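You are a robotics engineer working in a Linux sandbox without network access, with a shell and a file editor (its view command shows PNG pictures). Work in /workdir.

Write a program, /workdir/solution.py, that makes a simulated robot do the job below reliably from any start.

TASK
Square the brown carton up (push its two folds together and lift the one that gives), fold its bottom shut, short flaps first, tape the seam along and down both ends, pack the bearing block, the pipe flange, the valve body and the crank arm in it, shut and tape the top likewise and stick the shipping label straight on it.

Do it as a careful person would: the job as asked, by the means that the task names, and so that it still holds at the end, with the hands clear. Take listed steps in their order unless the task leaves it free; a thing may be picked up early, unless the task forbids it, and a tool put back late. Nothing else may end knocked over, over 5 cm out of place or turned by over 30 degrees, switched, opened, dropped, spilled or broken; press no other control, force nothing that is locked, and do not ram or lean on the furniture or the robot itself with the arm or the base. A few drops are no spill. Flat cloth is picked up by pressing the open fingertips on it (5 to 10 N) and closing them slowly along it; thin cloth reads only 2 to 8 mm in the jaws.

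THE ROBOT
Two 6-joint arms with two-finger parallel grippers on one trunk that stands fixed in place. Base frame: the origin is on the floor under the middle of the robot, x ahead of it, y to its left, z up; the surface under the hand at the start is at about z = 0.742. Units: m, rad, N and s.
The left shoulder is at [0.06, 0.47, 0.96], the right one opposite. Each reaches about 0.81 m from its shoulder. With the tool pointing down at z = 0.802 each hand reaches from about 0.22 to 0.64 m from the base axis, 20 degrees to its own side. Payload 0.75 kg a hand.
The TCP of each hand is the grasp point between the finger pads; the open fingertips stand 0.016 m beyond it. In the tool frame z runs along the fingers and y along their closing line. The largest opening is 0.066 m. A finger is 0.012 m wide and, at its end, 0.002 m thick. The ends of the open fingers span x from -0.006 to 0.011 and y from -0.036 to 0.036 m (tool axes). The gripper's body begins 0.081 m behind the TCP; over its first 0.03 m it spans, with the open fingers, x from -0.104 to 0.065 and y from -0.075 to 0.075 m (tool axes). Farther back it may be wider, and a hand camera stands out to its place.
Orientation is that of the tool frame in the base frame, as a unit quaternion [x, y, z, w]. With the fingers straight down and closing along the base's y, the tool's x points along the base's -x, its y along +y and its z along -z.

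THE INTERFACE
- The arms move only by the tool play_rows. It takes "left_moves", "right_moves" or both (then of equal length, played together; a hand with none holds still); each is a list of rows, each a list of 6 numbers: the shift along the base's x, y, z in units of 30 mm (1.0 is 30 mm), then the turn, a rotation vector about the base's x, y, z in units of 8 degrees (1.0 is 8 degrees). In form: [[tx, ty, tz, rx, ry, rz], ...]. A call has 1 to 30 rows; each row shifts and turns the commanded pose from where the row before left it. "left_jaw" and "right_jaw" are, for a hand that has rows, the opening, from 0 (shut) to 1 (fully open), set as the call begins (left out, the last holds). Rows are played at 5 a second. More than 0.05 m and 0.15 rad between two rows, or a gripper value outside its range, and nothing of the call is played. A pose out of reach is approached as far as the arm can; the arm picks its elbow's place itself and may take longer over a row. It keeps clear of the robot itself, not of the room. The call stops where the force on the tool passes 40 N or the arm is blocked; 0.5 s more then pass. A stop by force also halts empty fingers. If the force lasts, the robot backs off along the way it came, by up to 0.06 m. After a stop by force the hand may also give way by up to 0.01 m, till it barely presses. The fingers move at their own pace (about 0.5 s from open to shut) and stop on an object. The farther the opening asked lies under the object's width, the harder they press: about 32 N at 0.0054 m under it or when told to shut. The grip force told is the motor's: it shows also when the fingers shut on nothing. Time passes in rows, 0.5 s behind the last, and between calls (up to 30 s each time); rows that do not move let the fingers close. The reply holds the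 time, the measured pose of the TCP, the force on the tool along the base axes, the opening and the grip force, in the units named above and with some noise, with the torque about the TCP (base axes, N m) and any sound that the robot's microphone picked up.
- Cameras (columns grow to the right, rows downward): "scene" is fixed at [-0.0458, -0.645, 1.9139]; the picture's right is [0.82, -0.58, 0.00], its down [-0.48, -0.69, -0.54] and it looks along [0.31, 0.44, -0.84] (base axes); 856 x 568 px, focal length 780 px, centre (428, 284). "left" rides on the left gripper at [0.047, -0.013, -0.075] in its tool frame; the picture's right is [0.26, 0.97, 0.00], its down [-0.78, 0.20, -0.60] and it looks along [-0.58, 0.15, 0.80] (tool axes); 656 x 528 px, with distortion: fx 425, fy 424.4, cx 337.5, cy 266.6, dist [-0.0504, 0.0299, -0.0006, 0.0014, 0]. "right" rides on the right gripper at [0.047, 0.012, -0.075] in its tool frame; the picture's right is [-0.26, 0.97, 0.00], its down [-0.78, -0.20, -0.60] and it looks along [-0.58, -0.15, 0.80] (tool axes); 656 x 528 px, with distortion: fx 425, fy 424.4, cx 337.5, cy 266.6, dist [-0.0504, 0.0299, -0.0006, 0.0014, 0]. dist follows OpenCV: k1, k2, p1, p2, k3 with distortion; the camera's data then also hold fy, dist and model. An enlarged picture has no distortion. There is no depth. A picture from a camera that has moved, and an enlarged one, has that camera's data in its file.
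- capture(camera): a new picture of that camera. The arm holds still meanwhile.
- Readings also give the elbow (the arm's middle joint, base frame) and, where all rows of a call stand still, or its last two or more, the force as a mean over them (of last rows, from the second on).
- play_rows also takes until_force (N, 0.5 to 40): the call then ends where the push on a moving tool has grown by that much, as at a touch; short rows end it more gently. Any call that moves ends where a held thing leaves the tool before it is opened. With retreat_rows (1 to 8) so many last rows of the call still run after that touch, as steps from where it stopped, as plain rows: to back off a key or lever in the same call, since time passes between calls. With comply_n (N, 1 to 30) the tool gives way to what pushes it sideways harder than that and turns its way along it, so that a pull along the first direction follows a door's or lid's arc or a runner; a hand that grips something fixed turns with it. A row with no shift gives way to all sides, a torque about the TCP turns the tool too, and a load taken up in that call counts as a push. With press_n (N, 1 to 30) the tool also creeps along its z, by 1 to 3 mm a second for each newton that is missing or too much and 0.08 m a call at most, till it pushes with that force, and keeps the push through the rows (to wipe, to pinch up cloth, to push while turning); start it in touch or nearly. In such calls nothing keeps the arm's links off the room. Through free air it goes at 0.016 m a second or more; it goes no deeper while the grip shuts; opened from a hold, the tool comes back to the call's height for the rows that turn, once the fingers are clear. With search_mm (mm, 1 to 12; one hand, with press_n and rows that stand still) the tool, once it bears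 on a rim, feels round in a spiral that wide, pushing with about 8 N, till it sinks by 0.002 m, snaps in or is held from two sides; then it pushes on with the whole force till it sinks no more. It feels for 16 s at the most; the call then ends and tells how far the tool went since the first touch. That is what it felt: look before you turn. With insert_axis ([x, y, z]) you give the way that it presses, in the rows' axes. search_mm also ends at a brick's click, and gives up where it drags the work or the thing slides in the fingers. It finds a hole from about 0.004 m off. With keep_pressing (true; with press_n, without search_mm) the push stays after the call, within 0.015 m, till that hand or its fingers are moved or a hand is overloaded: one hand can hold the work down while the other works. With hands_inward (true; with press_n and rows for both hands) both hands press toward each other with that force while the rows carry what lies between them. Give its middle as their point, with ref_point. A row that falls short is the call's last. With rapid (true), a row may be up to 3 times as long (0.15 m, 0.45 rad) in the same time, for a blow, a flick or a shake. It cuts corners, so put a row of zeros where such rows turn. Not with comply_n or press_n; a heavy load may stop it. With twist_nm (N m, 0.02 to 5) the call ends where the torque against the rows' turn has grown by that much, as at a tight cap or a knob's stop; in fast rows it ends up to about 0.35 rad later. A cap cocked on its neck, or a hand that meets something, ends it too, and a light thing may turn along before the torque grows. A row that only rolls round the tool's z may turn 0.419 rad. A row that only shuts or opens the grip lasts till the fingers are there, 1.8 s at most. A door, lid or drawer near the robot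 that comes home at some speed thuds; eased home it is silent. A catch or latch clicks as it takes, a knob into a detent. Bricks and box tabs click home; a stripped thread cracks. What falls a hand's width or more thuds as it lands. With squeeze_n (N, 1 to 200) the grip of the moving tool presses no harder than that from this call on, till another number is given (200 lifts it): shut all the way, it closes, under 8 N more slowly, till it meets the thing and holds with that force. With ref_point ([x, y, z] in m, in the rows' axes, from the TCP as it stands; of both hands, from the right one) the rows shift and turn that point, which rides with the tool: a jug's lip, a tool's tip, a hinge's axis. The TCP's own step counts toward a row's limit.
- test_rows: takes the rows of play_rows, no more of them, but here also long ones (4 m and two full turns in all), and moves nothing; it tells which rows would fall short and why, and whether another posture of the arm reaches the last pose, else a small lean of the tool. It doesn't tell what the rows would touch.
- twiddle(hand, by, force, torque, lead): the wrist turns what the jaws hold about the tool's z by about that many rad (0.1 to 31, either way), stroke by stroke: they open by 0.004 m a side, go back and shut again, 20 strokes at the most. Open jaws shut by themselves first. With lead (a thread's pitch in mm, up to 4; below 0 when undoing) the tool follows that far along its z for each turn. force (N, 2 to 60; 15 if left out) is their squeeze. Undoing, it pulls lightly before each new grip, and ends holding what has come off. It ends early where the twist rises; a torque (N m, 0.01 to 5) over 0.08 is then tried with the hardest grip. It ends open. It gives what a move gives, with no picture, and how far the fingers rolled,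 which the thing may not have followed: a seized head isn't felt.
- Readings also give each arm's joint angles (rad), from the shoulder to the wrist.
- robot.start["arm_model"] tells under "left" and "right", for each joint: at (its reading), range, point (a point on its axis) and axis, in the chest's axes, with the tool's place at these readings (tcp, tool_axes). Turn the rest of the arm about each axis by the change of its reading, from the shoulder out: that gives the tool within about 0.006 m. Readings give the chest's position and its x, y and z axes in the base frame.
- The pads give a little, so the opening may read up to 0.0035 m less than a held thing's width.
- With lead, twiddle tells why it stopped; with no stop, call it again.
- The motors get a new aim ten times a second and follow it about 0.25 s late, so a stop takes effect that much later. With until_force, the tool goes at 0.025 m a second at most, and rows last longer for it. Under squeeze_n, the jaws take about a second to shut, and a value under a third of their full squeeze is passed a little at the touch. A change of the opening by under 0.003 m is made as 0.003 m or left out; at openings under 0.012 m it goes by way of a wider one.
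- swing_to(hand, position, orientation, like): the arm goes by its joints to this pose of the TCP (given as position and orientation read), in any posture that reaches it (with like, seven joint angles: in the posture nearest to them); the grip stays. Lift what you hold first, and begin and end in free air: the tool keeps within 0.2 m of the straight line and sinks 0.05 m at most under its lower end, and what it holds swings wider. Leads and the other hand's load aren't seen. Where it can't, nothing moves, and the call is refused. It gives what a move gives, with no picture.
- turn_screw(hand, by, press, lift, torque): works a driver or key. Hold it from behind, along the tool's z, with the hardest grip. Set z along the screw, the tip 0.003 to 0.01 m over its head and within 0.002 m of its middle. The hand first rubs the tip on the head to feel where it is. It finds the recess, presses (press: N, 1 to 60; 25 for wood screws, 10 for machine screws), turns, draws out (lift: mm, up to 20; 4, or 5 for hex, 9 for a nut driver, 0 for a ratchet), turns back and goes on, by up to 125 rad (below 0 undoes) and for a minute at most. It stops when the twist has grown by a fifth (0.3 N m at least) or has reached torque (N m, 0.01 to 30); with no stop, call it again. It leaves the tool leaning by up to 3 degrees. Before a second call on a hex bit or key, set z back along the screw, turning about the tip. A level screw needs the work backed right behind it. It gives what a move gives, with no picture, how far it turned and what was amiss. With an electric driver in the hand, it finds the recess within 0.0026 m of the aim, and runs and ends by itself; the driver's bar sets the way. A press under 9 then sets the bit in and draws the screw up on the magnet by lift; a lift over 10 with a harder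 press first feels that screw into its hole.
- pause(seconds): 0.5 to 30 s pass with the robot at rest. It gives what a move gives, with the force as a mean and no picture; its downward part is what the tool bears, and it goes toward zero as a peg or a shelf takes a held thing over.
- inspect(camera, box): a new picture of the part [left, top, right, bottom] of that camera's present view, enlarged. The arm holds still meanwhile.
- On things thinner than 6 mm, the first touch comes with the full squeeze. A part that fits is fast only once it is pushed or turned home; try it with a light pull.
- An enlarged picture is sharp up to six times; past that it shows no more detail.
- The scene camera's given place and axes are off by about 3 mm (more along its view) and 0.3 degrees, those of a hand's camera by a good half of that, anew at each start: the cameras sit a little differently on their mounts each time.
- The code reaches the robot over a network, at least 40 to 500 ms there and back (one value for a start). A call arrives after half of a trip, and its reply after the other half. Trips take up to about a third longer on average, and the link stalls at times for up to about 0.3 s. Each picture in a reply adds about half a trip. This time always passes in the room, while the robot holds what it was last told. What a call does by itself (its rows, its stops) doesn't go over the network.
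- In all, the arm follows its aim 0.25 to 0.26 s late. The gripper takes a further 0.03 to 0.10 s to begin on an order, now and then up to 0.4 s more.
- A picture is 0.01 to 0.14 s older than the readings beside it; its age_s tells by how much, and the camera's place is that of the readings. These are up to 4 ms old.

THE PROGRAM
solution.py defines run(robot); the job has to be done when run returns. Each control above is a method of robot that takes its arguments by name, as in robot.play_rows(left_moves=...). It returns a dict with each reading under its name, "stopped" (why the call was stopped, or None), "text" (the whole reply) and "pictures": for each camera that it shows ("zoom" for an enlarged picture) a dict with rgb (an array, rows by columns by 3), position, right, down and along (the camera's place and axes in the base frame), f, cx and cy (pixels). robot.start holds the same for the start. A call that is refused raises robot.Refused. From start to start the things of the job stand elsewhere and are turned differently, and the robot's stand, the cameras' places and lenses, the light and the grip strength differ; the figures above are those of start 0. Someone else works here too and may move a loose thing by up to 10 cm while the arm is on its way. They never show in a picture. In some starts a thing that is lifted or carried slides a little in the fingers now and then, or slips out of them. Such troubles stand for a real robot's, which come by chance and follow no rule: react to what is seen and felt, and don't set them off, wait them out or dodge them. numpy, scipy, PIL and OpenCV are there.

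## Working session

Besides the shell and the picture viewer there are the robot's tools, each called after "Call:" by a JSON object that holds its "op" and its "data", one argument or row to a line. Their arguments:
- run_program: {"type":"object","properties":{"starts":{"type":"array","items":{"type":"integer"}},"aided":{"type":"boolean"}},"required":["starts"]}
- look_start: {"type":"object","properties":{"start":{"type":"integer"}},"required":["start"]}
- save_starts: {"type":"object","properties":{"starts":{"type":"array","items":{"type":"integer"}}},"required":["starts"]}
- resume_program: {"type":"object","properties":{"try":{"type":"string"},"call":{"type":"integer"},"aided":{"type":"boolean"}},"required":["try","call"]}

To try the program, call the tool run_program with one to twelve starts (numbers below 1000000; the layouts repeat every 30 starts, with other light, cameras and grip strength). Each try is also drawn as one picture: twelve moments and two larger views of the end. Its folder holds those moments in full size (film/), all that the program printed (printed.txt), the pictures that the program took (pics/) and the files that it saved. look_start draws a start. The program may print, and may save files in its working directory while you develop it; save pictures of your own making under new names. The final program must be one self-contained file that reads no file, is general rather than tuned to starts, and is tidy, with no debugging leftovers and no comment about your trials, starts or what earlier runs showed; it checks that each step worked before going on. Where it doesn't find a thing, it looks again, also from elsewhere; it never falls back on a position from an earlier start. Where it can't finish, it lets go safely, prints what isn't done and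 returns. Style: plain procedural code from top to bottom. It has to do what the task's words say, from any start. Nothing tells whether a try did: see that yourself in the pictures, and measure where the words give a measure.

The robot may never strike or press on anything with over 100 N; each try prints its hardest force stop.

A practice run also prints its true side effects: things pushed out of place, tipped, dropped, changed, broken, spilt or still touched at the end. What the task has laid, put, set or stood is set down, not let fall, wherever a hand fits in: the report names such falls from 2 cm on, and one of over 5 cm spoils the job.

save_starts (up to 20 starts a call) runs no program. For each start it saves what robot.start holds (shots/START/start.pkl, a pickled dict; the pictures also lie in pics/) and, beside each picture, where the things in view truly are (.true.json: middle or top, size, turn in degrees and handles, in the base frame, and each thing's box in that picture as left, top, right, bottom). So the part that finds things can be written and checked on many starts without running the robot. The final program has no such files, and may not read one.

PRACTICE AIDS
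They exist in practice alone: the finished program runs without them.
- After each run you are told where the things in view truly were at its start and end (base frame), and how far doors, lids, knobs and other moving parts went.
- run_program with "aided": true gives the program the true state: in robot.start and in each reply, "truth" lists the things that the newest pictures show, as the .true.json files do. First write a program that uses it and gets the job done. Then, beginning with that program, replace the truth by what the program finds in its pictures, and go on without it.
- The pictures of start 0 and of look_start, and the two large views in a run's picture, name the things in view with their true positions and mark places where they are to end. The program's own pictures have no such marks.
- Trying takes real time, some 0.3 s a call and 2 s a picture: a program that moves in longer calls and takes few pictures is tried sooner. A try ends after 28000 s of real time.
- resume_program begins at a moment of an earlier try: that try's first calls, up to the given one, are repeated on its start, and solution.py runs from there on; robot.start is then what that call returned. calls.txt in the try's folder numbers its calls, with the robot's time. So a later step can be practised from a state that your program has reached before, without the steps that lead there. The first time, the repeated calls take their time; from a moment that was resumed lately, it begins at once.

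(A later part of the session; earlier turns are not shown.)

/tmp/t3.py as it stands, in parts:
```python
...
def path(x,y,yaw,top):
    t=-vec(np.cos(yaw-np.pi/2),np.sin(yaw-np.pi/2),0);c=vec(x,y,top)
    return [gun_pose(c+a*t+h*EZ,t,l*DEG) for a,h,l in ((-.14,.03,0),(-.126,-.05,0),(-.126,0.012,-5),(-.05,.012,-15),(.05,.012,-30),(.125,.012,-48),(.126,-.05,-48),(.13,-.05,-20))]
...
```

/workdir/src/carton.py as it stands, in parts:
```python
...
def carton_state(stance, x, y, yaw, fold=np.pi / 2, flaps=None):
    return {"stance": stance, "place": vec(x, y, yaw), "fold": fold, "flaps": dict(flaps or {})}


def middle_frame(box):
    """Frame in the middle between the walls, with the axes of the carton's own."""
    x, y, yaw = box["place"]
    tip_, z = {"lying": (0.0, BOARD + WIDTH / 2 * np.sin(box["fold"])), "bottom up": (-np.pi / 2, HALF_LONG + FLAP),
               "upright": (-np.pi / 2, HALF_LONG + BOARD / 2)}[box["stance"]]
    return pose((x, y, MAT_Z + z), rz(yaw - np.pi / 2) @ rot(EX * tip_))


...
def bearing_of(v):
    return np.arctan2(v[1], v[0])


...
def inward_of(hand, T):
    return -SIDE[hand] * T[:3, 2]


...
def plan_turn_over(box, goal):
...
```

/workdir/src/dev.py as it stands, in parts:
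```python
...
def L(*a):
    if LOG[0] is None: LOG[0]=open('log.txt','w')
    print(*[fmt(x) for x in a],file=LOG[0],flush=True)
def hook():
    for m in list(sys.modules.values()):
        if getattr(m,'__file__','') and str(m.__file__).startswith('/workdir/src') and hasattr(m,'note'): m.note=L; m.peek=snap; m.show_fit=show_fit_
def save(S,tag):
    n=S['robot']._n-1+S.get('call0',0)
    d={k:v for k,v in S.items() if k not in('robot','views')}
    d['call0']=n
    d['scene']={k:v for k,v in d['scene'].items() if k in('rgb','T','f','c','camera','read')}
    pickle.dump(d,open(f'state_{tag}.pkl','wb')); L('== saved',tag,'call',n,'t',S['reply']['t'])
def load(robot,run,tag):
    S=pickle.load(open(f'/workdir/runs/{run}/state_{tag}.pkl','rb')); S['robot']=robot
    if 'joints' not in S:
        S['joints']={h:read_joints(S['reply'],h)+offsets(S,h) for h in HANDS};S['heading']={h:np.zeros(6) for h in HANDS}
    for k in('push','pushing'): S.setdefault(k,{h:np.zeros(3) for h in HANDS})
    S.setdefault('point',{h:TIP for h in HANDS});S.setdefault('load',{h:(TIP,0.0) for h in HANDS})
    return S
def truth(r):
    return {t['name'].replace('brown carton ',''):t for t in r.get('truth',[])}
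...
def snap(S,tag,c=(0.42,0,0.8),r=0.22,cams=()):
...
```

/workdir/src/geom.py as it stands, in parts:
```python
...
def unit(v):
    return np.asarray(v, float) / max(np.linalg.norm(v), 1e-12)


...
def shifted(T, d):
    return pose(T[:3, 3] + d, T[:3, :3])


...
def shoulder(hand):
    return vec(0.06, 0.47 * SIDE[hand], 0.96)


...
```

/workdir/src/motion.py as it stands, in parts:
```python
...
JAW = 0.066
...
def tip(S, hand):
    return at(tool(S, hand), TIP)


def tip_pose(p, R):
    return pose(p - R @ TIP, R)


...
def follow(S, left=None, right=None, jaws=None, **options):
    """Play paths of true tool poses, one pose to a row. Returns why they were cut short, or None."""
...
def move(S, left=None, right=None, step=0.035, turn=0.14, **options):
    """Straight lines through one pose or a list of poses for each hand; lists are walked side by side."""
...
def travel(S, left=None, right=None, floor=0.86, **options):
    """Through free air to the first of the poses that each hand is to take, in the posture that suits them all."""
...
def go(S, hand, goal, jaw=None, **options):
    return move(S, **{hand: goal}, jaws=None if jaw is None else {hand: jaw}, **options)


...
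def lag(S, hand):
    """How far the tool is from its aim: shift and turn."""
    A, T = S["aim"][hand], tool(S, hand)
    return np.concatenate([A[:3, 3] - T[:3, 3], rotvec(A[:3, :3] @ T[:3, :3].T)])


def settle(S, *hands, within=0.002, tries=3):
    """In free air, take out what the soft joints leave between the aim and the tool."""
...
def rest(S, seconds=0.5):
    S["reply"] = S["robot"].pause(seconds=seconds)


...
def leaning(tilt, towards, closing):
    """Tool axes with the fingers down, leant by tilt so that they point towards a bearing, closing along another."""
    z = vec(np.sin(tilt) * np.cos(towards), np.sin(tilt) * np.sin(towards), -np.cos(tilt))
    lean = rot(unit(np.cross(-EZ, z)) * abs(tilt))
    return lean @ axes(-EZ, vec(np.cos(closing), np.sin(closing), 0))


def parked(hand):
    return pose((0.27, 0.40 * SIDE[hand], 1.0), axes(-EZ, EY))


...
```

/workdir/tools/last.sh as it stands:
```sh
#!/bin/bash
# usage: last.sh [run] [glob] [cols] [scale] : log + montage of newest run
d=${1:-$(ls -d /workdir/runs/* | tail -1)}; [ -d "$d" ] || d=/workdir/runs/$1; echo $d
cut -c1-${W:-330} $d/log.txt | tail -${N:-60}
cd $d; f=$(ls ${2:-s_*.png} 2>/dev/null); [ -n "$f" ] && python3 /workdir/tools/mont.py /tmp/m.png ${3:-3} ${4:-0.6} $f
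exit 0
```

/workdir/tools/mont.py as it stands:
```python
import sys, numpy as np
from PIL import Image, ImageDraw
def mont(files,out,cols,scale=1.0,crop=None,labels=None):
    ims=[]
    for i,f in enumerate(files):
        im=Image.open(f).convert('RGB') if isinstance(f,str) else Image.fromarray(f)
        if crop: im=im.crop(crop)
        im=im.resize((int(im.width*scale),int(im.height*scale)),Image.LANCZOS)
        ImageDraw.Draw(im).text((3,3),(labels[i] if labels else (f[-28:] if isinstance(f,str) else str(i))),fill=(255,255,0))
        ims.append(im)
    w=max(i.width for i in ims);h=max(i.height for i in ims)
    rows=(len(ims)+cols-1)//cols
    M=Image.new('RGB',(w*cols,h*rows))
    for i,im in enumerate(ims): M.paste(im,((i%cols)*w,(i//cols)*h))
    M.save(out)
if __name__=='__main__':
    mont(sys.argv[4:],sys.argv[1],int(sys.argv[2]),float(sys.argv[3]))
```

Call:
{"op": "resume_program", "data": {
  "try": "053_start8",
  "call": 298,
  "aided": true
}}

```text
start 8: the program ran to its end; ended at 498 s after 39 calls; force stops 1, the hardest at 40 N; side effects: none; picture: runs/054_start8/film.png
truly, at the start (base frame, m): brown carton middle [0.447, 0.015, 0.744], turned -75.0 degrees; bearing block middle [0.4, 0.297, 0.754], turned 110.0 degrees; brown carton inside top [0.404, 0.003, 0.82], turned -75.0 degrees; pipe flange middle [0.323, -0.298, 0.757], turned 79.0 degrees; valve body middle [0.474, 0.313, 0.757], turned -98.0 degrees; crank arm middle [0.445, -0.506, 0.752], turned -4.0 degrees; shipping label middle [0.586, 0.265, 0.815], turned -107.0 degrees; brown carton back bottom flap middle [0.4, -0.153, 0.753], turned to 0.0 degrees (shut 90.0, open 0.0); brown carton front bottom flap middle [0.361, -0.008, 0.744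], turned to 0.0 degrees (shut 90.0, open 0.0); brown carton left wall middle [0.438, 0.049, 0.75], turned to 2.0 degrees (shut 90.0, open 0.0); brown carton left bottom flap middle [0.356, 0.027, 0.75], turned to 0.0 degrees (shut 90.0, open 0.0); brown carton back wall middle [0.485, -0.13, 0.753], turned to 178.0 degrees (shut 90.0, open 0.0); brown carton left top flap middle [0.52, 0.07, 0.75], turned to 0.0 degrees (shut 90.0, open 0.0); label feeder middle [0.611, 0.258, 0.777], turned -107.0 degrees; brown carton front top flap middle [0.533, 0.037, 0.744], turned to 0.0 degrees (shut 90.0, open 0.0); brown carton back top flap middle [0.571, -0.107, 0.753], turned to 0.0 degrees (shut 90.0, open 0.0)
truly, at the end (base frame, m): brown carton middle [0.318, 0.04, 0.794], turned -2.0 degrees; bearing block middle [0.4, 0.297, 0.754], turned 110.0 degrees; pipe flange middle [0.323, -0.298, 0.757], turned 79.0 degrees; valve body middle [0.474, 0.313, 0.757], turned -98.0 degrees; crank arm middle [0.445, -0.506, 0.752], turned -4.0 degrees; shipping label middle [0.586, 0.265, 0.815], turned -107.0 degrees; brown carton back top flap middle [0.3, -0.113, 0.882], turned to 0.8 degrees (shut 90.0, open 0.0); brown carton right top flap middle [0.418, -0.04, 0.886], turned to 0.4 degrees (shut 90.0, open 0.0); brown carton front top flap middle [0.312, 0.036, 0.882], turned to 6.5 degrees (shut 90.0, open 0.0); brown carton back wall middle [0.306, -0.113, 0.793], turned to 87.7 degrees (shut 90.0, open 0.0); brown carton right wall middle [0.423, -0.041, 0.801], turned to 92.3 degrees (shut 90.0, open 0.0); brown carton left top flap middle [0.195, -0.033, 0.871], turned to 0.7 degrees (shut 90.0, open 0.0); brown carton back bottom flap middle [0.311, -0.075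, 0.743], turned to 90.0 degrees (shut 90.0, open 0.0); brown carton right bottom flap middle [0.388, -0.038, 0.752], turned to 89.9 degrees (shut 90.0, open 0.0); brown carton front bottom flap middle [0.32, 0.002, 0.744], turned to 90.2 degrees (shut 90.0, open 0.0); brown carton left wall middle [0.2, -0.033, 0.786], turned to 92.3 degrees (shut 90.0, open 0.0)
truly, parts that move: brown carton back bottom flap turns from 90 (shut) to 0 (open) degrees: 0 at the start, 0 to 90.3 on the way, 90 at the end; brown carton front bottom flap turns from 90 (shut) to 0 (open) degrees: 0 at the start, 0 to 90.3 on the way, 90.2 at the end; brown carton left wall turns from 90 (shut) to 0 (open) degrees: 2 at the start, 2 to 92.4 on the way, 92.3 at the end; brown carton left bottom flap turns from 90 (shut) to 0 (open) degrees: 0 at the start, 0 to 90 on the way, 89.9 at the end; brown carton back wall turns from 90 (shut) to 0 (open) degrees: 178 at the start, 87.6 to 178 on the way, 87.7 at the end; brown carton left top flap turns from 90 (shut) to 0 (open) degrees: 0 at the start, 0 to 0.9 on the way, 0.7 at the end; brown carton front top flap turns from 90 (shut) to 0 (open) degrees: 0 at the start, 0 to 14.2 on the way, 6.5 at the end; brown carton back top flap turns from 90 (shut) to 0 (open) degrees: 0 at the start, 0 to 0.9 on the way, 0.8 at the end
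```

```bash
cd /workdir; tools/last.sh "" "s_*.png" 3 0.6
```

```text
/workdir/runs/054_start8
{'stance': 'bottom up', 'place': [0.4041, -0.0178, 1.1084], 'fold': 1.6169, 'flaps': {('left', -1): 1.5708, ('right', -1): 1.5708, ('front', -1): 1.5708, ('back', -1): 1.5708}}
 left t 453.7 tip [0.2771, 0.126, 1.1055] lag [-2.2, 3.0, -10.2] [-0.4, -2.6, 1.7] F [0.2, -0.2, -3.3] w 0.0661
 right t 453.7 tip [0.2732, -0.1709, 1.0969] lag [-1.0, 11.8, -1.5] [-1.0, 5.6, 3.8] F [-2.7, -8.4, -5.5] w 0.0497
carton fit [0.4042, -0.0178] 63.5372 92.6122 [] 0.858
== saved found call 303 t 456.3
turn over 1 left [1.0, 1.0]
turn over 1 right [0.9943, 0.1152]
turn over -1 left [0.9744, 1.0]
turn over -1 right [0.9943, 0.2727]
held carton [0.432, 0.055, 0.868] 154.0 90 fbf=90.3 ftf=6.4 kbf=90.2 kw=87.6 lbf=90 lw=92.4 rbf=90 rw=92.4
span 0.0068 [0.1017, -1.1766, -0.4655] [3.2337, -0.1762, 2.0721]
turn1 carton [0.432, 0.053, 0.87] 153.0 91 fbf=90.3 ftf=6.4 kbf=90.1 kw=87.6 lbf=90 lw=92.4 rbf=90 rw=92.4
span 0.0068 [0.3639, -0.0391, 0.3458] [1.9655, 1.5946, 5.7674]
span 0.0068 [0.2833, 1.2918, -1.1588] [3.0533, 2.1773, 7.2539]
span 0.0069 [0.1487, 2.2382, -1.1357] [3.2373, 3.2409, 9.0684]
span 0.0066 [-0.4188, 2.6165, -1.3663] [2.6054, 3.6998, 8.0889]
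turn5 carton [0.425, 0.049, 0.91] 152.0 89 fbf=90.3 ftf=6.3 kbf=90.1 kw=87.6 lbf=89.9 lw=92.4 rbf=89.9 rw=92.4
span 0.0062 [-1.5434, 2.2788, -0.9427] [3.0236, 2.6694, 7.2129]
span 0.0055 [-2.4741, 0.7454, 1.3138] [0.2145, 2.1184, 2.4443]
span 0.005 [-1.1799, 0.0208, 2.9418] [-0.5496, 1.7505, 1.3909]
turn8 carton [0.419, 0.048, 0.877] 144.0 87 fbf=90.2 ftf=6.3 kbf=90.1 kw=87.6 lbf=89.9 lw=92.4 rbf=89.9 rw=92.4
span 0.005 [1.1322, 0.0331, 2.6734] [-1.027, 2.4343, 1.6114]
span 0.0059 [1.6752, 0.9396, 1.6286] [1.1618, 2.8596, 4.5721]
span 0.0064 [1.7701, 0.6715, 1.5795] [0.337, 2.9601, 6.5248]
span 0.0062 [2.4809, 0.4647, -0.5435] [-1.2756, 3.093, 4.3132]
turn12 carton [0.334, 0.054, 0.816] -13.0 83 fbf=90.2 ftf=6.7 kbf=90 kw=87.7 lbf=89.9 rbf=89.9 rw=92.3
span 0.0051 [3.3288, 0.8834, -0.4778] [-1.7723, 2.6727, 2.4639]
span -0.0053 [15.4283, 8.283, 0.2541] [-5.4316, 4.9056, -0.9631]
span -0.0044 [14.1571, 8.4848, -1.9891] [-7.5764, 6.2532, -1.4014]
turn15 carton [0.317, 0.041, 0.794] -4.0 89 fbf=90.2 ftf=8.5 kbf=90 kw=87.7 lbf=89.9 rbf=89.9 rw=92.3
span -0.0013 [14.3149, 9.2183, -1.8313] [-8.9785, 10.6068, -0.0733]
stopped stopped in row 4 (right hand): the force on the tool passed its limit at 40 N (the readings are from after the stop); the commanded pose is now the measured one
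down carton [0.316, 0.04, 0.794] -2.0 90 fbf=90.2 ftf=6.5 kbf=90 kw=87.7 lbf=89.9 rbf=89.9 rw=92.3
True
== saved over call 336 t 497.7
end carton [0.318, 0.04, 0.794] -2.0 90 fbf=90.2 ftf=6.5 kbf=90 kw=87.7 rbf=89.9 rw=92.3
```

View /tmp/m.png

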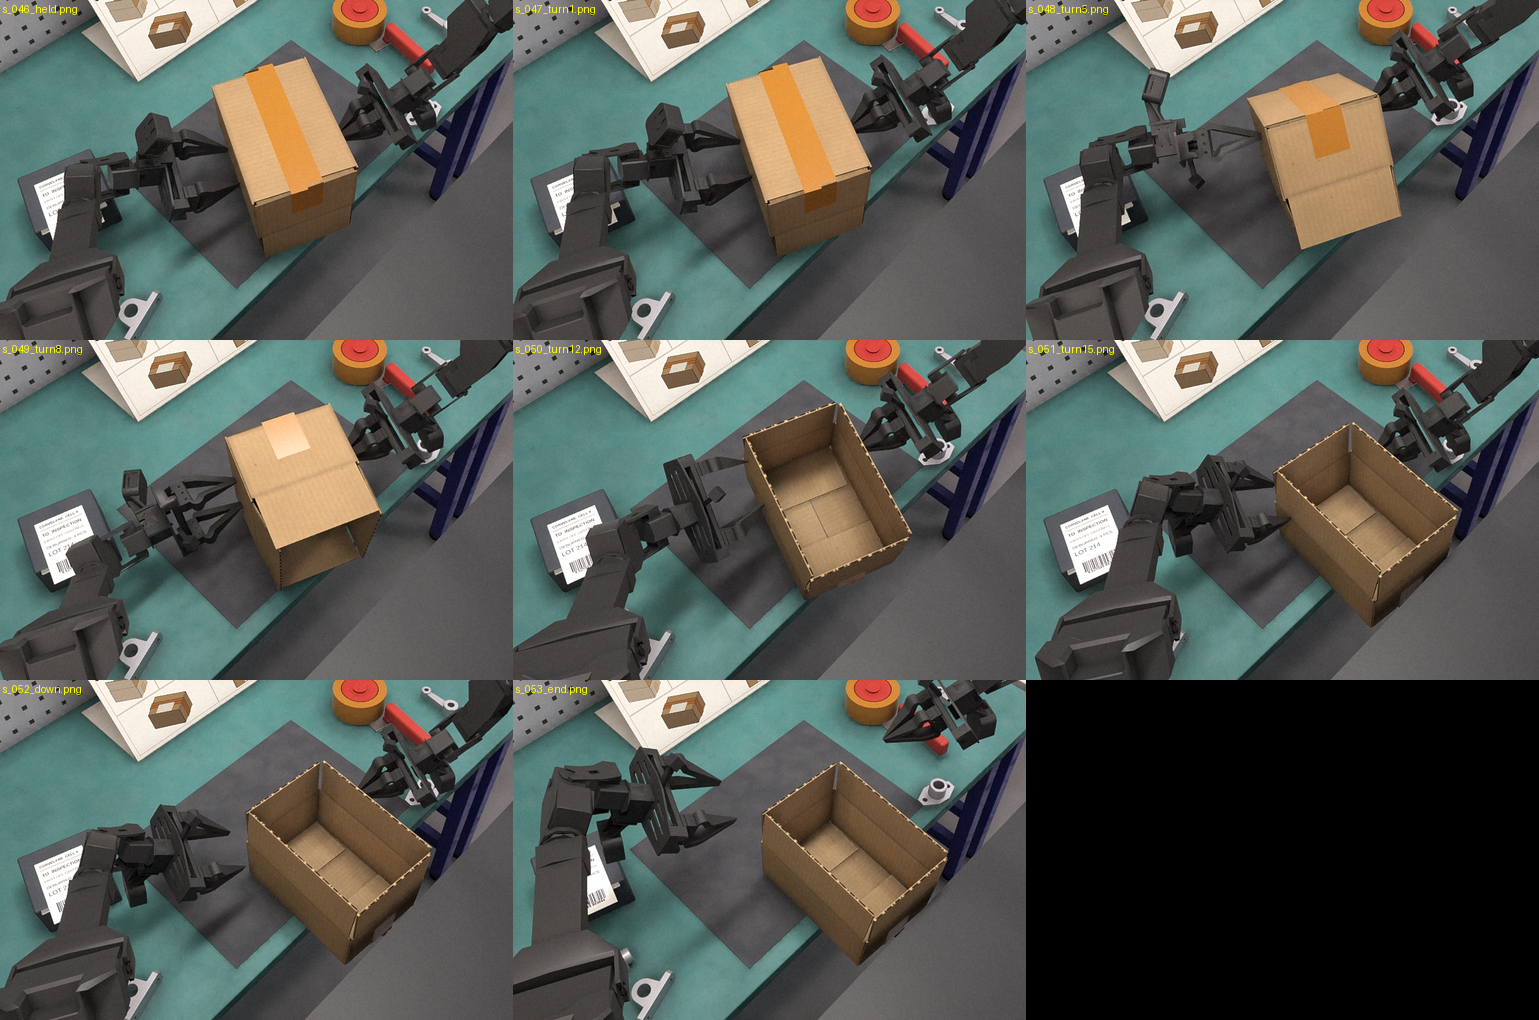

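```bash
cd /workdir; cat > solution.py <<'E'
import sys
sys.path[:0]=['/workdir/src','/workdir/tools']
from gun import *
from dev import *
hook()
def run(robot):
    S=load(robot,'054_start8','found')
    box=S['box']
    goal=carton_state('upright',.40,-.04,65*DEG)
    _, turner, frames, poses = plan_turn_over(box, goal)
    def apart(k, out, up=0.0):
        return [shifted(poses[hand][k], up * EZ - out * inward_of(hand, frames[k][0])) for hand in HANDS]
    def squeeze(k, newton):
        S["push"] = {hand: newton * inward_of(hand, frames[k][0]) for hand in HANDS}
    def st(tag):
        rest(S)
        r=S['reply'];n=frames[0][0][:3,2]
        t=truth(r).get('brown carton',{})
        L(tag,'span',(tip(S,'left')-tip(S,'right'))@n-WIDTH-2*BOARD,'F',[np.round([np.array(r[h+'_contact_force'])@n,r[h+'_contact_force'][2]],1) for h in HANDS],'lag',[lag(S,h)[:3]*1000 for h in HANDS],'z',[tip(S,h)[2] for h in HANDS],t.get('centre'),t.get('yaw'),t.get('tilt'))
    travel(S, *apart(0, 0.045, 0.12), floor=0.96, jaws={hand: JAW * (hand == turner) for hand in HANDS})
    move(S, *apart(0, 0.035))
    move(S, *apart(0, 0.012), step=0.01)
    settle(S, *HANDS)
    save(S,'side')
    st('free')
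    move(S, *apart(0, 0.0), step=0.004)
    st('touch')
    for f in (4,7,10,13):
        squeeze(0,f);follow(S, *([T] * 3 for T in apart(0, 0.0)));st('sq%d'%f)
        if f>5:
            for u in (.008,.016):
                move(S,*apart(0,0,u),step=.004);snap(S,'up');st('up')
            move(S,*apart(0,0,0),step=.004)
    snap(S,'end',cams=HANDS)
E
```

```text
(no output)
```

Call:
{"op": "resume_program", "data": {
  "try": "054_start8",
  "call": 303,
  "aided": true
}}

```text
start 8: the program ran to its end; ended at 501 s after 41 calls; force stops 0; side effects: ct box is still touched; picture: runs/055_start8/film.png
truly, at the start (base frame, m): brown carton middle [0.447, 0.015, 0.744], turned -75.0 degrees; bearing block middle [0.4, 0.297, 0.754], turned 110.0 degrees; brown carton inside top [0.404, 0.003, 0.82], turned -75.0 degrees; pipe flange middle [0.323, -0.298, 0.757], turned 79.0 degrees; valve body middle [0.474, 0.313, 0.757], turned -98.0 degrees; crank arm middle [0.445, -0.506, 0.752], turned -4.0 degrees; shipping label middle [0.586, 0.265, 0.815], turned -107.0 degrees; brown carton back bottom flap middle [0.4, -0.153, 0.753], turned to 0.0 degrees (shut 90.0, open 0.0); brown carton front bottom flap middle [0.361, -0.008, 0.744], turned to 0.0 degrees (shut 90.0, open 0.0); brown carton left wall middle [0.438, 0.049, 0.75], turned to 2.0 degrees (shut 90.0, open 0.0); brown carton left bottom flap middle [0.356, 0.027, 0.75], turned to 0.0 degrees (shut 90.0, open 0.0); brown carton back wall middle [0.485, -0.13, 0.753], turned to 178.0 degrees (shut 90.0, open 0.0); brown carton left top flap middle [0.52, 0.07, 0.75], turned to 0.0 degrees (shut 90.0, open 0.0); label feeder middle [0.611, 0.258, 0.777], turned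 -107.0 degrees; brown carton front top flap middle [0.533, 0.037, 0.744], turned to 0.0 degrees (shut 90.0, open 0.0); brown carton back top flap middle [0.571, -0.107, 0.753], turned to 0.0 degrees (shut 90.0, open 0.0)
truly, at the end (base frame, m): brown carton middle [0.433, 0.057, 0.868], turned 154.0 degrees; bearing block middle [0.4, 0.297, 0.754], turned 110.0 degrees; brown carton inside top [0.399, -0.012, 0.913], turned 154.0 degrees; pipe flange middle [0.323, -0.298, 0.757], turned 79.0 degrees; crank arm middle [0.445, -0.506, 0.752], turned -4.0 degrees; shipping label middle [0.586, 0.265, 0.815], turned -107.0 degrees; brown carton back wall middle [0.371, -0.084, 0.868], turned to 87.6 degrees (shut 90.0, open 0.0); brown carton back top flap middle [0.371, -0.084, 0.78], turned to 0.2 degrees (shut 90.0, open 0.0); brown carton front top flap middle [0.431, 0.053, 0.78], turned to 6.3 degrees (shut 90.0, open 0.0); brown carton front bottom flap middle [0.416, 0.023, 0.919], turned to 90.2 degrees (shut 90.0, open 0.0); brown carton back bottom flap middle [0.388, -0.05, 0.919], turned to 90.0 degrees (shut 90.0, open 0.0); brown carton right bottom flap middle [0.337, 0.02, 0.915], turned to 89.9 degrees (shut 90.0, open 0.0); brown carton left bottom flap middle [0.468, -0.047, 0.915], turned to 89.9 degrees (shut 90.0, open 0.0); brown carton left wall middle [0.503, -0.063, 0.868], turned to 92.4 degrees (shut 90.0, open 0.0); brown carton right wall middle [0.302, 0.036, 0.868], turned to 92.4 degrees (shut 90.0, open 0.0); brown carton right top flap middle [0.302, 0.036, 0.783], turned to 0.2 degrees (shut 90.0, open 0.0)
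truly, parts that move: brown carton back bottom flap turns from 90 (shut) to 0 (open) degrees: 0 at the start, 0 to 90.2 on the way, 90 at the end; brown carton front bottom flap turns from 90 (shut) to 0 (open) degrees: 0 at the start, 0 to 90.3 on the way, 90.2 at the end; brown carton left wall turns from 90 (shut) to 0 (open) degrees: 2 at the start, 2 to 92.4 on the way, 92.4 at the end; brown carton left bottom flap turns from 90 (shut) to 0 (open) degrees: 0 at the start, 0 to 90 on the way, 89.9 at the end; brown carton back wall turns from 90 (shut) to 0 (open) degrees: 178 at the start, 87.6 to 178 on the way, 87.6 at the end; brown carton left top flap turns from 90 (shut) to 0 (open) degrees: 0 at the start, 0 to 0 on the way, 0 at the end; brown carton front top flap turns from 90 (shut) to 0 (open) degrees: 0 at the start, 0 to 6.8 on the way, 6.3 at the end; brown carton back top flap turns from 90 (shut) to 0 (open) degrees: 0 at the start, 0 to 0.9 on the way, 0.2 at the end
```

```bash
cd /workdir; tools/last.sh "" "s_*end*.png" 3 0.7
```

```text
/workdir/runs/055_start8
turn over 1 left [1.0, 1.0]
turn over 1 right [0.9943, 0.1152]
turn over -1 left [0.9744, 1.0]
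turn over -1 right [0.9943, 0.2727]
== saved side call 309 t 468.8
free span 0.0302 F [[-1.2, -5.7], [-5.8, 3.4]] lag [[-0.6477, -0.7304, -0.6256], [2.1613, -0.2017, 0.7092]] z [0.8435, 0.8423] [0.432, 0.055, 0.868] 154.0 90
touch span 0.0073 F [[1.5, -4.1], [-7.6, 3.2]] lag [[-1.1227, -1.9092, -1.7219], [2.0297, -0.3114, 1.8682]] z [0.8447, 0.8411] [0.432, 0.056, 0.868] 154.0 90
sq4 span 0.0067 F [[6.1, -4.5], [-7.4, 3.8]] lag [[-0.6933, -1.1244, -2.2651], [1.3742, 0.2992, 2.6121]] z [0.8452, 0.8403] [0.431, 0.056, 0.868] 154.0 90
sq7 span 0.0064 F [[10.9, -5.0], [-13.5, 3.4]] lag [[0.7476, -1.123, -1.2252], [0.0226, 1.349, 3.5683]] z [0.8441, 0.8393] [0.432, 0.055, 0.869] 154.0 90
up carton [0.432, 0.054, 0.87] 154.0 91 fbf=90.3 ftf=6.4 kbf=90.1 kw=87.6 lbf=90 lw=92.4 rbf=90 rw=92.4
up span 0.0062 F [[10.4, -5.2], [-7.6, -5.5]] lag [[1.2267, -0.7277, 0.0538], [0.8902, 1.3302, 5.2764]] z [0.8508, 0.8456] [0.432, 0.054, 0.87] 154.0 91
up carton [0.432, 0.054, 0.87] 154.0 91 fbf=90.2 ftf=6.4 kbf=90.1 kw=87.6 lbf=89.9 lw=92.4 rbf=89.9 rw=92.4
up span 0.0066 F [[10.5, -6.3], [-6.2, -7.6]] lag [[0.9904, -0.9771, 0.0541], [0.4739, 1.547, 4.5906]] z [0.8588, 0.8543] [0.432, 0.054, 0.87] 154.0 91
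sq10 span 0.0062 F [[15.4, 3.1], [-13.4, 2.4]] lag [[0.7097, -0.4209, -0.8334], [1.2207, 1.1785, 3.6657]] z [0.8437, 0.8392] [0.432, 0.054, 0.871] 153.0 91
up carton [0.432, 0.053, 0.873] 153.0 92 fbf=90.2 ftf=6.4 kbf=90.1 kw=87.6 lbf=89.9 lw=92.4 rbf=89.9 rw=92.4
up span 0.006 F [[14.9, -5.9], [-9.3, -7.4]] lag [[1.7517, -0.2345, -0.6438], [2.9648, 0.7774, 6.3161]] z [0.8515, 0.8445] [0.432, 0.053, 0.874] 153.0 92
up carton [0.431, 0.052, 0.875] 153.0 92 fbf=90.2 ftf=6.4 kbf=90 kw=87.6 lbf=89.9 lw=92.4 rbf=89.9 rw=92.4
up span 0.0059 F [[14.8, -5.3], [-14.5, -6.2]] lag [[3.0472, 0.7642, -1.0658], [3.7149, 1.8444, 7.9178]] z [0.8599, 0.8508] [0.432, 0.052, 0.875] 153.0 92
stopped stopped in row 3 (left hand): the arm was blocked (hand on something outside); the commanded pose is now the measured one
sq13 span 0.007 F [[0.5, 0.8], [1.9, 1.4]] lag [[-0.2254, -0.308, -0.2328], [-0.0584, -0.1382, 0.0043]] z [0.8447, 0.8396] [0.433, 0.054, 0.868] 153.0 90
up carton [0.433, 0.055, 0.868] 154.0 90 fbf=90.2 ftf=6.3 kbf=90 kw=87.6 lbf=89.9 lw=92.4 rbf=89.9 rw=92.4
up span 0.0072 F [[-0.8, -3.1], [-3.1, -5.9]] lag [[-1.9525, -1.6473, 0.8545], [1.1121, -0.106, 3.9311]] z [0.8501, 0.847] [0.433, 0.056, 0.868] 154.0 90
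up carton [0.433, 0.056, 0.868] 154.0 90 fbf=90.2 ftf=6.3 kbf=90 kw=87.6 lbf=89.9 lw=92.4 rbf=89.9 rw=92.4
up span 0.0071 F [[0.5, -5.8], [-1.7, -5.5]] lag [[-2.2664, -1.8333, 3.4309], [0.6788, -0.3539, 3.0609]] z [0.8556, 0.8558] [0.433, 0.056, 0.868] 154.0 90
end carton [0.433, 0.057, 0.868] 154.0 90 fbf=90.2 ftf=6.3 kbf=90 kw=87.6 lbf=89.9 lw=92.4 rbf=89.9 rw=92.4
```

View /tmp/m.png

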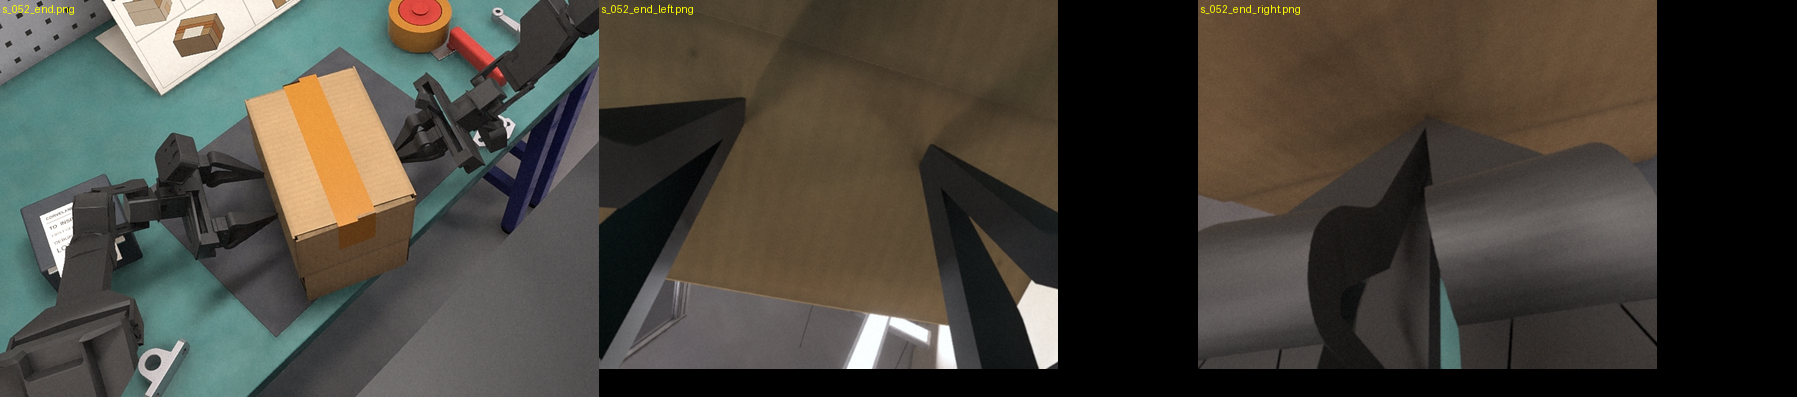

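```bash
cd /workdir; cut -c1-250 runs/029_start8/log.txt | tail -22; cat runs/055_start8/calls.txt | tail -5 | cut -c1-300
```

```text
carton fit [0.4759, -0.0642] 14.3002 85.9845 [] 0.92
stand right 0.7368
in carton [0.474, -0.056, 0.744] -76.0 0 fbf=1.3 kw=94.2 lw=85.8 rw=85.8
width 0.0024
up carton [0.472, -0.056, 0.786] -76.0 1 fbf=1.2 kw=94 lw=86 rw=86
half carton [0.314, -0.053, 0.875] -110.0 46 fbf=1.2 kw=94.3 lw=85.7 rw=85.7
width 0.0024
over carton [0.418, 0.026, 0.874] 150.0 89 fbf=1.2 kw=94.3 lw=85.7 rw=85.7
down [-0.0009, -0.0011, -0.0025, -0.0046, -0.0012, -0.0014] [0.0009, 0.0011, 0.0045]
down carton [0.419, 0.028, 0.87] 150.0 90 fbf=1.2 kw=94.3 lw=85.7 rw=85.7
free carton [0.419, 0.029, 0.868] 150.0 90 fbf=1.2 kw=94.3 lw=85.7 rw=85.7
carton fit [0.3796, -0.0369] 59.9441 85.883 [] 0.8893
end carton [0.419, 0.029, 0.868] 150.0 90 fbf=1.2 kw=94.3 lw=85.7 rw=85.7
== saved up call 121 t 180.9
340 499.1 s pause
341 500.5 s play_rows
342 500.6 s inspect
343 500.9 s capture
344 501.0 s capture
```

```bash
cd /workdir; cat > solution.py <<'E'
import sys
sys.path[:0]=['/workdir/src','/workdir/tools']
from gun import *
from dev import *
hook()
def run(robot):
    S=load(robot,'055_start8','side')
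    box=S['box']
    goal=carton_state('upright',.40,-.04,65*DEG)
    _, turner, frames, poses = plan_turn_over(box, goal)
    def apart(k, out, up=0.0):
        return [shifted(poses[hand][k], up * EZ - out * inward_of(hand, frames[k][0])) for hand in HANDS]
    def st(tag):
        r=S['reply'];n=frames[0][0][:3,2]
        t=truth(snap(S,tag)).get('brown carton',{})
        L(tag,r['t'],r['stopped'],'span',(tip(S,'left')-tip(S,'right'))@n-WIDTH-2*BOARD,'F',[np.round([np.array(r[h+'_contact_force'])@n,r[h+'_contact_force'][2]],1) for h in HANDS],'z',[tip(S,h)[2] for h in HANDS])
    move(S, *apart(0, 0.0), step=0.004)
    st('touch')
    Z=[0]*6
    for f in (10,18,26):
        rows=[Z]*15+[[0,0,.1,0,0,0]]*12+[Z]*3
        S['reply']=robot.play_rows(left_moves=rows,right_moves=rows,press_n=f,hands_inward=True,keep_pressing=True)
        st('up%d'%f)
        L(S['reply']['text'][:900])
        rows=[[0,0,-.1,0,0,0]]*12
        S['reply']=robot.play_rows(left_moves=rows,right_moves=rows,press_n=f,hands_inward=True,keep_pressing=True)
        st('down%d'%f)
E
```

```text
(no output)
```

Call:
{"op": "resume_program", "data": {
  "try": "055_start8",
  "call": 309,
  "aided": true
}}

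```text
start 8: the program ran to its end; ended at 493 s after 14 calls; force stops 0; side effects: ct box back is still touched; ct box back top is still touched; ct box front top is still touched; ct label feed is still touched; picture: runs/056_start8/film.png
truly, at the start (base frame, m): brown carton middle [0.447, 0.015, 0.744], turned -75.0 degrees; bearing block middle [0.4, 0.297, 0.754], turned 110.0 degrees; brown carton inside top [0.404, 0.003, 0.82], turned -75.0 degrees; pipe flange middle [0.323, -0.298, 0.757], turned 79.0 degrees; valve body middle [0.474, 0.313, 0.757], turned -98.0 degrees; crank arm middle [0.445, -0.506, 0.752], turned -4.0 degrees; shipping label middle [0.586, 0.265, 0.815], turned -107.0 degrees; brown carton back bottom flap middle [0.4, -0.153, 0.753], turned to 0.0 degrees (shut 90.0, open 0.0); brown carton front bottom flap middle [0.361, -0.008, 0.744], turned to 0.0 degrees (shut 90.0, open 0.0); brown carton left wall middle [0.438, 0.049, 0.75], turned to 2.0 degrees (shut 90.0, open 0.0); brown carton left bottom flap middle [0.356, 0.027, 0.75], turned to 0.0 degrees (shut 90.0, open 0.0); brown carton back wall middle [0.485, -0.13, 0.753], turned to 178.0 degrees (shut 90.0, open 0.0); brown carton left top flap middle [0.52, 0.07, 0.75], turned to 0.0 degrees (shut 90.0, open 0.0); label feeder middle [0.611, 0.258, 0.777], turned -107.0 degrees; brown carton front top flap middle [0.533, 0.037, 0.744], turned to 0.0 degrees (shut 90.0, open 0.0); brown carton back top flap middle [0.571, -0.107, 0.753], turned to 0.0 degrees (shut 90.0, open 0.0)
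truly, at the end (base frame, m): brown carton middle [0.517, 0.088, 0.87], turned 148.0 degrees; bearing block middle [0.4, 0.297, 0.754], turned 110.0 degrees; brown carton inside top [0.476, 0.021, 0.912], turned 148.0 degrees; pipe flange middle [0.323, -0.298, 0.757], turned 79.0 degrees; valve body middle [0.474, 0.313, 0.757], turned -98.0 degrees; crank arm middle [0.445, -0.506, 0.752], turned -4.0 degrees; shipping label middle [0.586, 0.266, 0.815], turned -107.0 degrees; brown carton back top flap middle [0.451, -0.031, 0.779], turned to 21.1 degrees (shut 90.0, open 0.0); brown carton front top flap middle [0.516, 0.085, 0.782], turned to 9.5 degrees (shut 90.0, open 0.0); brown carton back wall middle [0.442, -0.046, 0.864], turned to 87.6 degrees (shut 90.0, open 0.0); brown carton right top flap middle [0.386, 0.083, 0.782], turned to -1.3 degrees (shut 90.0, open 0.0); brown carton front bottom flap middle [0.496, 0.054, 0.919], turned to 90.2 degrees (shut 90.0, open 0.0); brown carton left wall middle [0.575, -0.038, 0.867], turned to 92.4 degrees (shut 90.0, open 0.0); brown carton back bottom flap middle [0.461, -0.015, 0.916], turned to 90.0 degrees (shut 90.0, open 0.0); brown carton left bottom flap middle [0.54, -0.021, 0.914], turned to 89.9 degrees (shut 90.0, open 0.0); brown carton right wall middle [0.385, 0.08, 0.867], turned to 92.4 degrees (shut 90.0, open 0.0)
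truly, parts that move: brown carton back bottom flap turns from 90 (shut) to 0 (open) degrees: 0 at the start, 0 to 90.2 on the way, 90 at the end; brown carton front bottom flap turns from 90 (shut) to 0 (open) degrees: 0 at the start, 0 to 90.3 on the way, 90.2 at the end; brown carton left wall turns from 90 (shut) to 0 (open) degrees: 2 at the start, 2 to 92.4 on the way, 92.4 at the end; brown carton left bottom flap turns from 90 (shut) to 0 (open) degrees: 0 at the start, 0 to 90 on the way, 89.9 at the end; brown carton back wall turns from 90 (shut) to 0 (open) degrees: 178 at the start, 87.6 to 178 on the way, 87.6 at the end; brown carton left top flap turns from 90 (shut) to 0 (open) degrees: 0 at the start, -0.1 to 0 on the way, -0.1 at the end; brown carton front top flap turns from 90 (shut) to 0 (open) degrees: 0 at the start, 0 to 9.5 on the way, 9.5 at the end; brown carton back top flap turns from 90 (shut) to 0 (open) degrees: 0 at the start, 0 to 28.2 on the way, 21.1 at the end
```

```bash
cd /workdir; tools/last.sh "" "s_*.png" 4 0.5 | grep -v -E "joint|elbow|chest|orient|torque|grip_w|grasp|position"
```

```text
/workdir/runs/056_start8
c
down10 carton [0.442, 0.063, 0.896] 159.0 102 fbf=90.2 ftf=6.4 kbf=90.1 ktf=4.2 kw=87.6 lbf=89.9 lw=92.4 rbf=89.9 rw=92.4
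down10 480.2 None span 0.004 F [[19.1, 8.3], [-19.2, 3.6]] z [0.8599, 0.8225]
up18 carton [0.447, 0.06, 0.902] 157.0 104 fbf=90.2 ftf=6.4 kbf=90.1 kw=87.6 lbf=89.9 lw=92.4 rbf=89.9 rw=92.4
up18 485.4 stopped in row 22 (left hand): the arm was blocked (hand on something outside); the commanded pose is now the measured one span 0.0021 F [[0.5, 3.5], [3.0, 2.4]] z [0.8667, 0.8154]
t: 485.4
left_contact_force: [-8.9, 5.0, 3.5]
right_contact_force: [2.0, 2.4, 2.4]
stops so far: 2, the hardest at 41 N
sto
down18 carton [0.465, 0.061, 0.876] 156.0 94 fbf=90.2 ftf=6.3 kbf=90 ktf=28.2 kw=87.6 lbf=89.9 lw=92.4 rw=92.4
down18 488.6 None span -0.0131 F [[15.0, 6.2], [-26.9, 4.3]] z [0.818, 0.7697]
up26 carton [0.484, 0.073, 0.87] 149.0 92 fbf=90.2 ftf=6.4 kbf=90 ktf=24.5 kw=87.6 lbf=89.9 lw=92.4 rw=92.4
up26 490.2 stopped in row 5 (left hand): the arm was blocked (hand on something outside); the commanded pose is now the measured one span -0.0054 F [[1.9, 0.0], [1.0, -0.1]] z [0.8118, 0.77]
t: 490.2
left_contact_force: [-2.3, 3.3, 0.0]
right_contact_force: [1.5, 0.4, -0.1]
stops so far: 3, the hardest at 41 N
s
down26 carton [0.517, 0.088, 0.87] 148.0 92 fbf=90.2 ftf=9.5 kbf=90 ktf=21.3 kw=87.6 lbf=89.9 lw=92.4 rtf=-1.3 rw=92.4
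down26 493.1 stopped in row 11 (left hand): the arm was blocked (hand on something outside); the commanded pose is now the measured one span -0.0082 F [[0.1, 1.5], [2.9, -1.9]] z [0.7944, 0.7498]
```

```bash
cd /workdir; grep -E "^(touch|up10|down10)" runs/056_start8/log.txt | cut -c1-200; grep -A32 "^up10 4" runs/056_start8/log.txt | cut -c1-400
```

```text
touch carton [0.432, 0.055, 0.868] 154.0 90 fbf=90.3 ftf=6.8 kbf=90.2 kw=87.6 lbf=90 lw=92.4 rbf=90 rw=92.4
touch 470.2 None span 0.0083 F [[-0.2, -4.9], [-7.9, 3.2]] z [0.8445, 0.8423]
up10 carton [0.433, 0.053, 0.918] 158.0 109 fbf=90.3 ftf=6.4 kbf=90.1 kw=87.6 lbf=90 lw=92.4 rbf=90
up10 477.0 None span 0.001 F [[17.5, 0.8], [-22.7, -12.7]] z [0.882, 0.836]
down10 carton [0.442, 0.063, 0.896] 159.0 102 fbf=90.2 ftf=6.4 kbf=90.1 ktf=4.2 kw=87.6 lbf=89.9 lw=92.4 rbf=89.9 rw=92.4
down10 480.2 None span 0.004 F [[19.1, 8.3], [-19.2, 3.6]] z [0.8599, 0.8225]
up10 477.0 None span 0.001 F [[17.5, 0.8], [-22.7, -12.7]] z [0.882, 0.836]
t: 477.0
left_position: [0.4554, 0.0609, 0.8798]
left_orientation: [0.697, 0.449, -0.475, 0.296]
left_contact_force: [5.1, 17.0, 0.8]
left_mean force: [4.98, 16.52, 1.17]
left_still pressing with: 10
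left_torque: [0.02, 0.09, -0.52]
left_grip_width: 0.0661
left_grasp_force: 0.0
left_joint angles: [0.471, 0.894, 0.0, 1.19, 1.244, 1.361, -2.028]
left_elbow: [0.302, 0.3469, 1.1022]
right_position: [0.3861, -0.0984, 0.8451]
right_orientation: [0.795, 0.438, 0.361, -0.215]
right_contact_force: [-7.9, -21.4, -12.7]
right_mean force: [-7.0, -20.13, -13.21]
right_still pressing with: 10
right_torque: [0.12, 0.01, 0.13]
right_grip_width: 0.0
right_grasp_force: 21.8
right_joint angles: [0.768, 0.386, 0.0, 2.121, 2.368, 0.298, 0.606]
right_elbow: [0.181, -0.353, 1.2159]
left joints allow a turn about the tool's z of: [1.047, -5.061]
right joints allow a turn about the tool's z of: [2.443, -3.665]
c
down10 carton [0.442, 0.063, 0.896] 159.0 102 fbf=90.2 ftf=6.4 kbf=90.1 ktf=4.2 kw=87.6 lbf=89.9 lw=92.4 rbf=89.9 rw=92.4
down10 480.2 None span 0.004 F [[19.1, 8.3], [-19.2, 3.6]] z [0.8599, 0.8225]
up18 carton [0.447, 0.06, 0.902] 157.0 104 fbf=90.2 ftf=6.4 kbf=90.1 kw=87.6 lbf=89.9 lw=92.4 rbf=89.9 rw=92.4
up18 485.4 stopped in row 22 (left hand): the arm was blocked (hand on something outside); the commanded pose is now the measured one span 0.0021 F [[0.5, 3.5], [3.0, 2.4]] z [0.8667, 0.8154]
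t: 485.4
left_position: [0.4677, 0.0665, 0.8646]
left_orientation: [0.688, 0.46, -0.471, 0.306]
left_contact_force: [-8.9, 5.0, 3.5]
```

```bash
cd /workdir; cat > solution.py <<'E'
import sys
sys.path[:0]=['/workdir/src','/workdir/tools']
from gun import *
from dev import *
hook()
def run(robot):
    S=load(robot,'054_start8','found')
    box=S['box']
    go(S,'right',parked('right'))
    M=middle_frame(box); top=vec(*box['place'][:2],MAT_Z+2*HALF_LONG+FLAP+BOARD/2)
    rad=unit((top-shoulder('left'))*vec(1,1,0)); tan=np.cross(EZ,rad); b=bearing_of(rad)
    def cen():
        return truth(robot.inspect(camera='scene',box=[300,200,600,400])).get('brown carton',{})
    def test(tag,R,jaw,off=0.0):
        T=tip_pose(top+0.012*EZ+off*EZ,R)
        travel(S,left=shifted(T,0.03*EZ),floor=0.96,jaws={'left':jaw});go(S,'left',T);settle(S,'left')
        go(S,'left',shifted(T,-0.012*EZ),step=.004)
        T=S['aim']['left']
        S['push']['left']=-10*EZ;go(S,'left',[T]*3)
        out=[]
        for d in (.005,.01,.02,.03,.02,.01,0,-.01,-.02,-.03,-.015,0):
            go(S,'left',shifted(T,d*tan),step=.005);out.append(round(lag(S,'left')[:3]@tan*1000,1))
            if abs(d)==.03: c=cen();out.append((c.get('centre'),c.get('yaw')))
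        L(tag,out,'z',lag(S,'left')[2])
        S['push']['left']=np.zeros(3);go(S,'left',[T]*2);go(S,'left',shifted(T,0.04*EZ))
    L(cen().get('centre'))
    test('shut vertical',leaning(0,b,b+np.pi/2),0)
    test('shut tilt about y',leaning(35*DEG,b,b+np.pi/2),0,.003)
    test('shut tilt about x',leaning(35*DEG,b,b),0,.002)
    test('open tilt about y',leaning(35*DEG,b,b+np.pi/2),JAW,.003)
    test('open vertical',leaning(0,b,b+np.pi/2),JAW,.0)
    # weight: push the side wall low down
    R=leaning(35*DEG,bearing_of(-M[:3,2]),b+np.pi/2)
    c=cen();L(c.get('centre'),c.get('yaw'))
    p=np.array(c['centre'])-0.02*EZ
    T=tip_pose(p+0.015*M[:3,2],leaning(50*DEG,bearing_of(-M[:3,2]),bearing_of(-M[:3,2])+np.pi/2))
    travel(S,left=shifted(T,0.1*EZ+0.03*M[:3,2]),floor=0.96,jaws={'left':0.04});go(S,'left',shifted(T,0.02*M[:3,2]));go(S,'left',T);settle(S,'left')
    out=[]
    for d in np.arange(.004,.05,.004):
        go(S,'left',shifted(T,-d*M[:3,2]));out.append(round(-lag(S,'left')[:3]@M[:3,2]*1000,1))
    c=cen();L('side push',out,c.get('centre'),c.get('tilt'))
E
```

```text
(no output)
```

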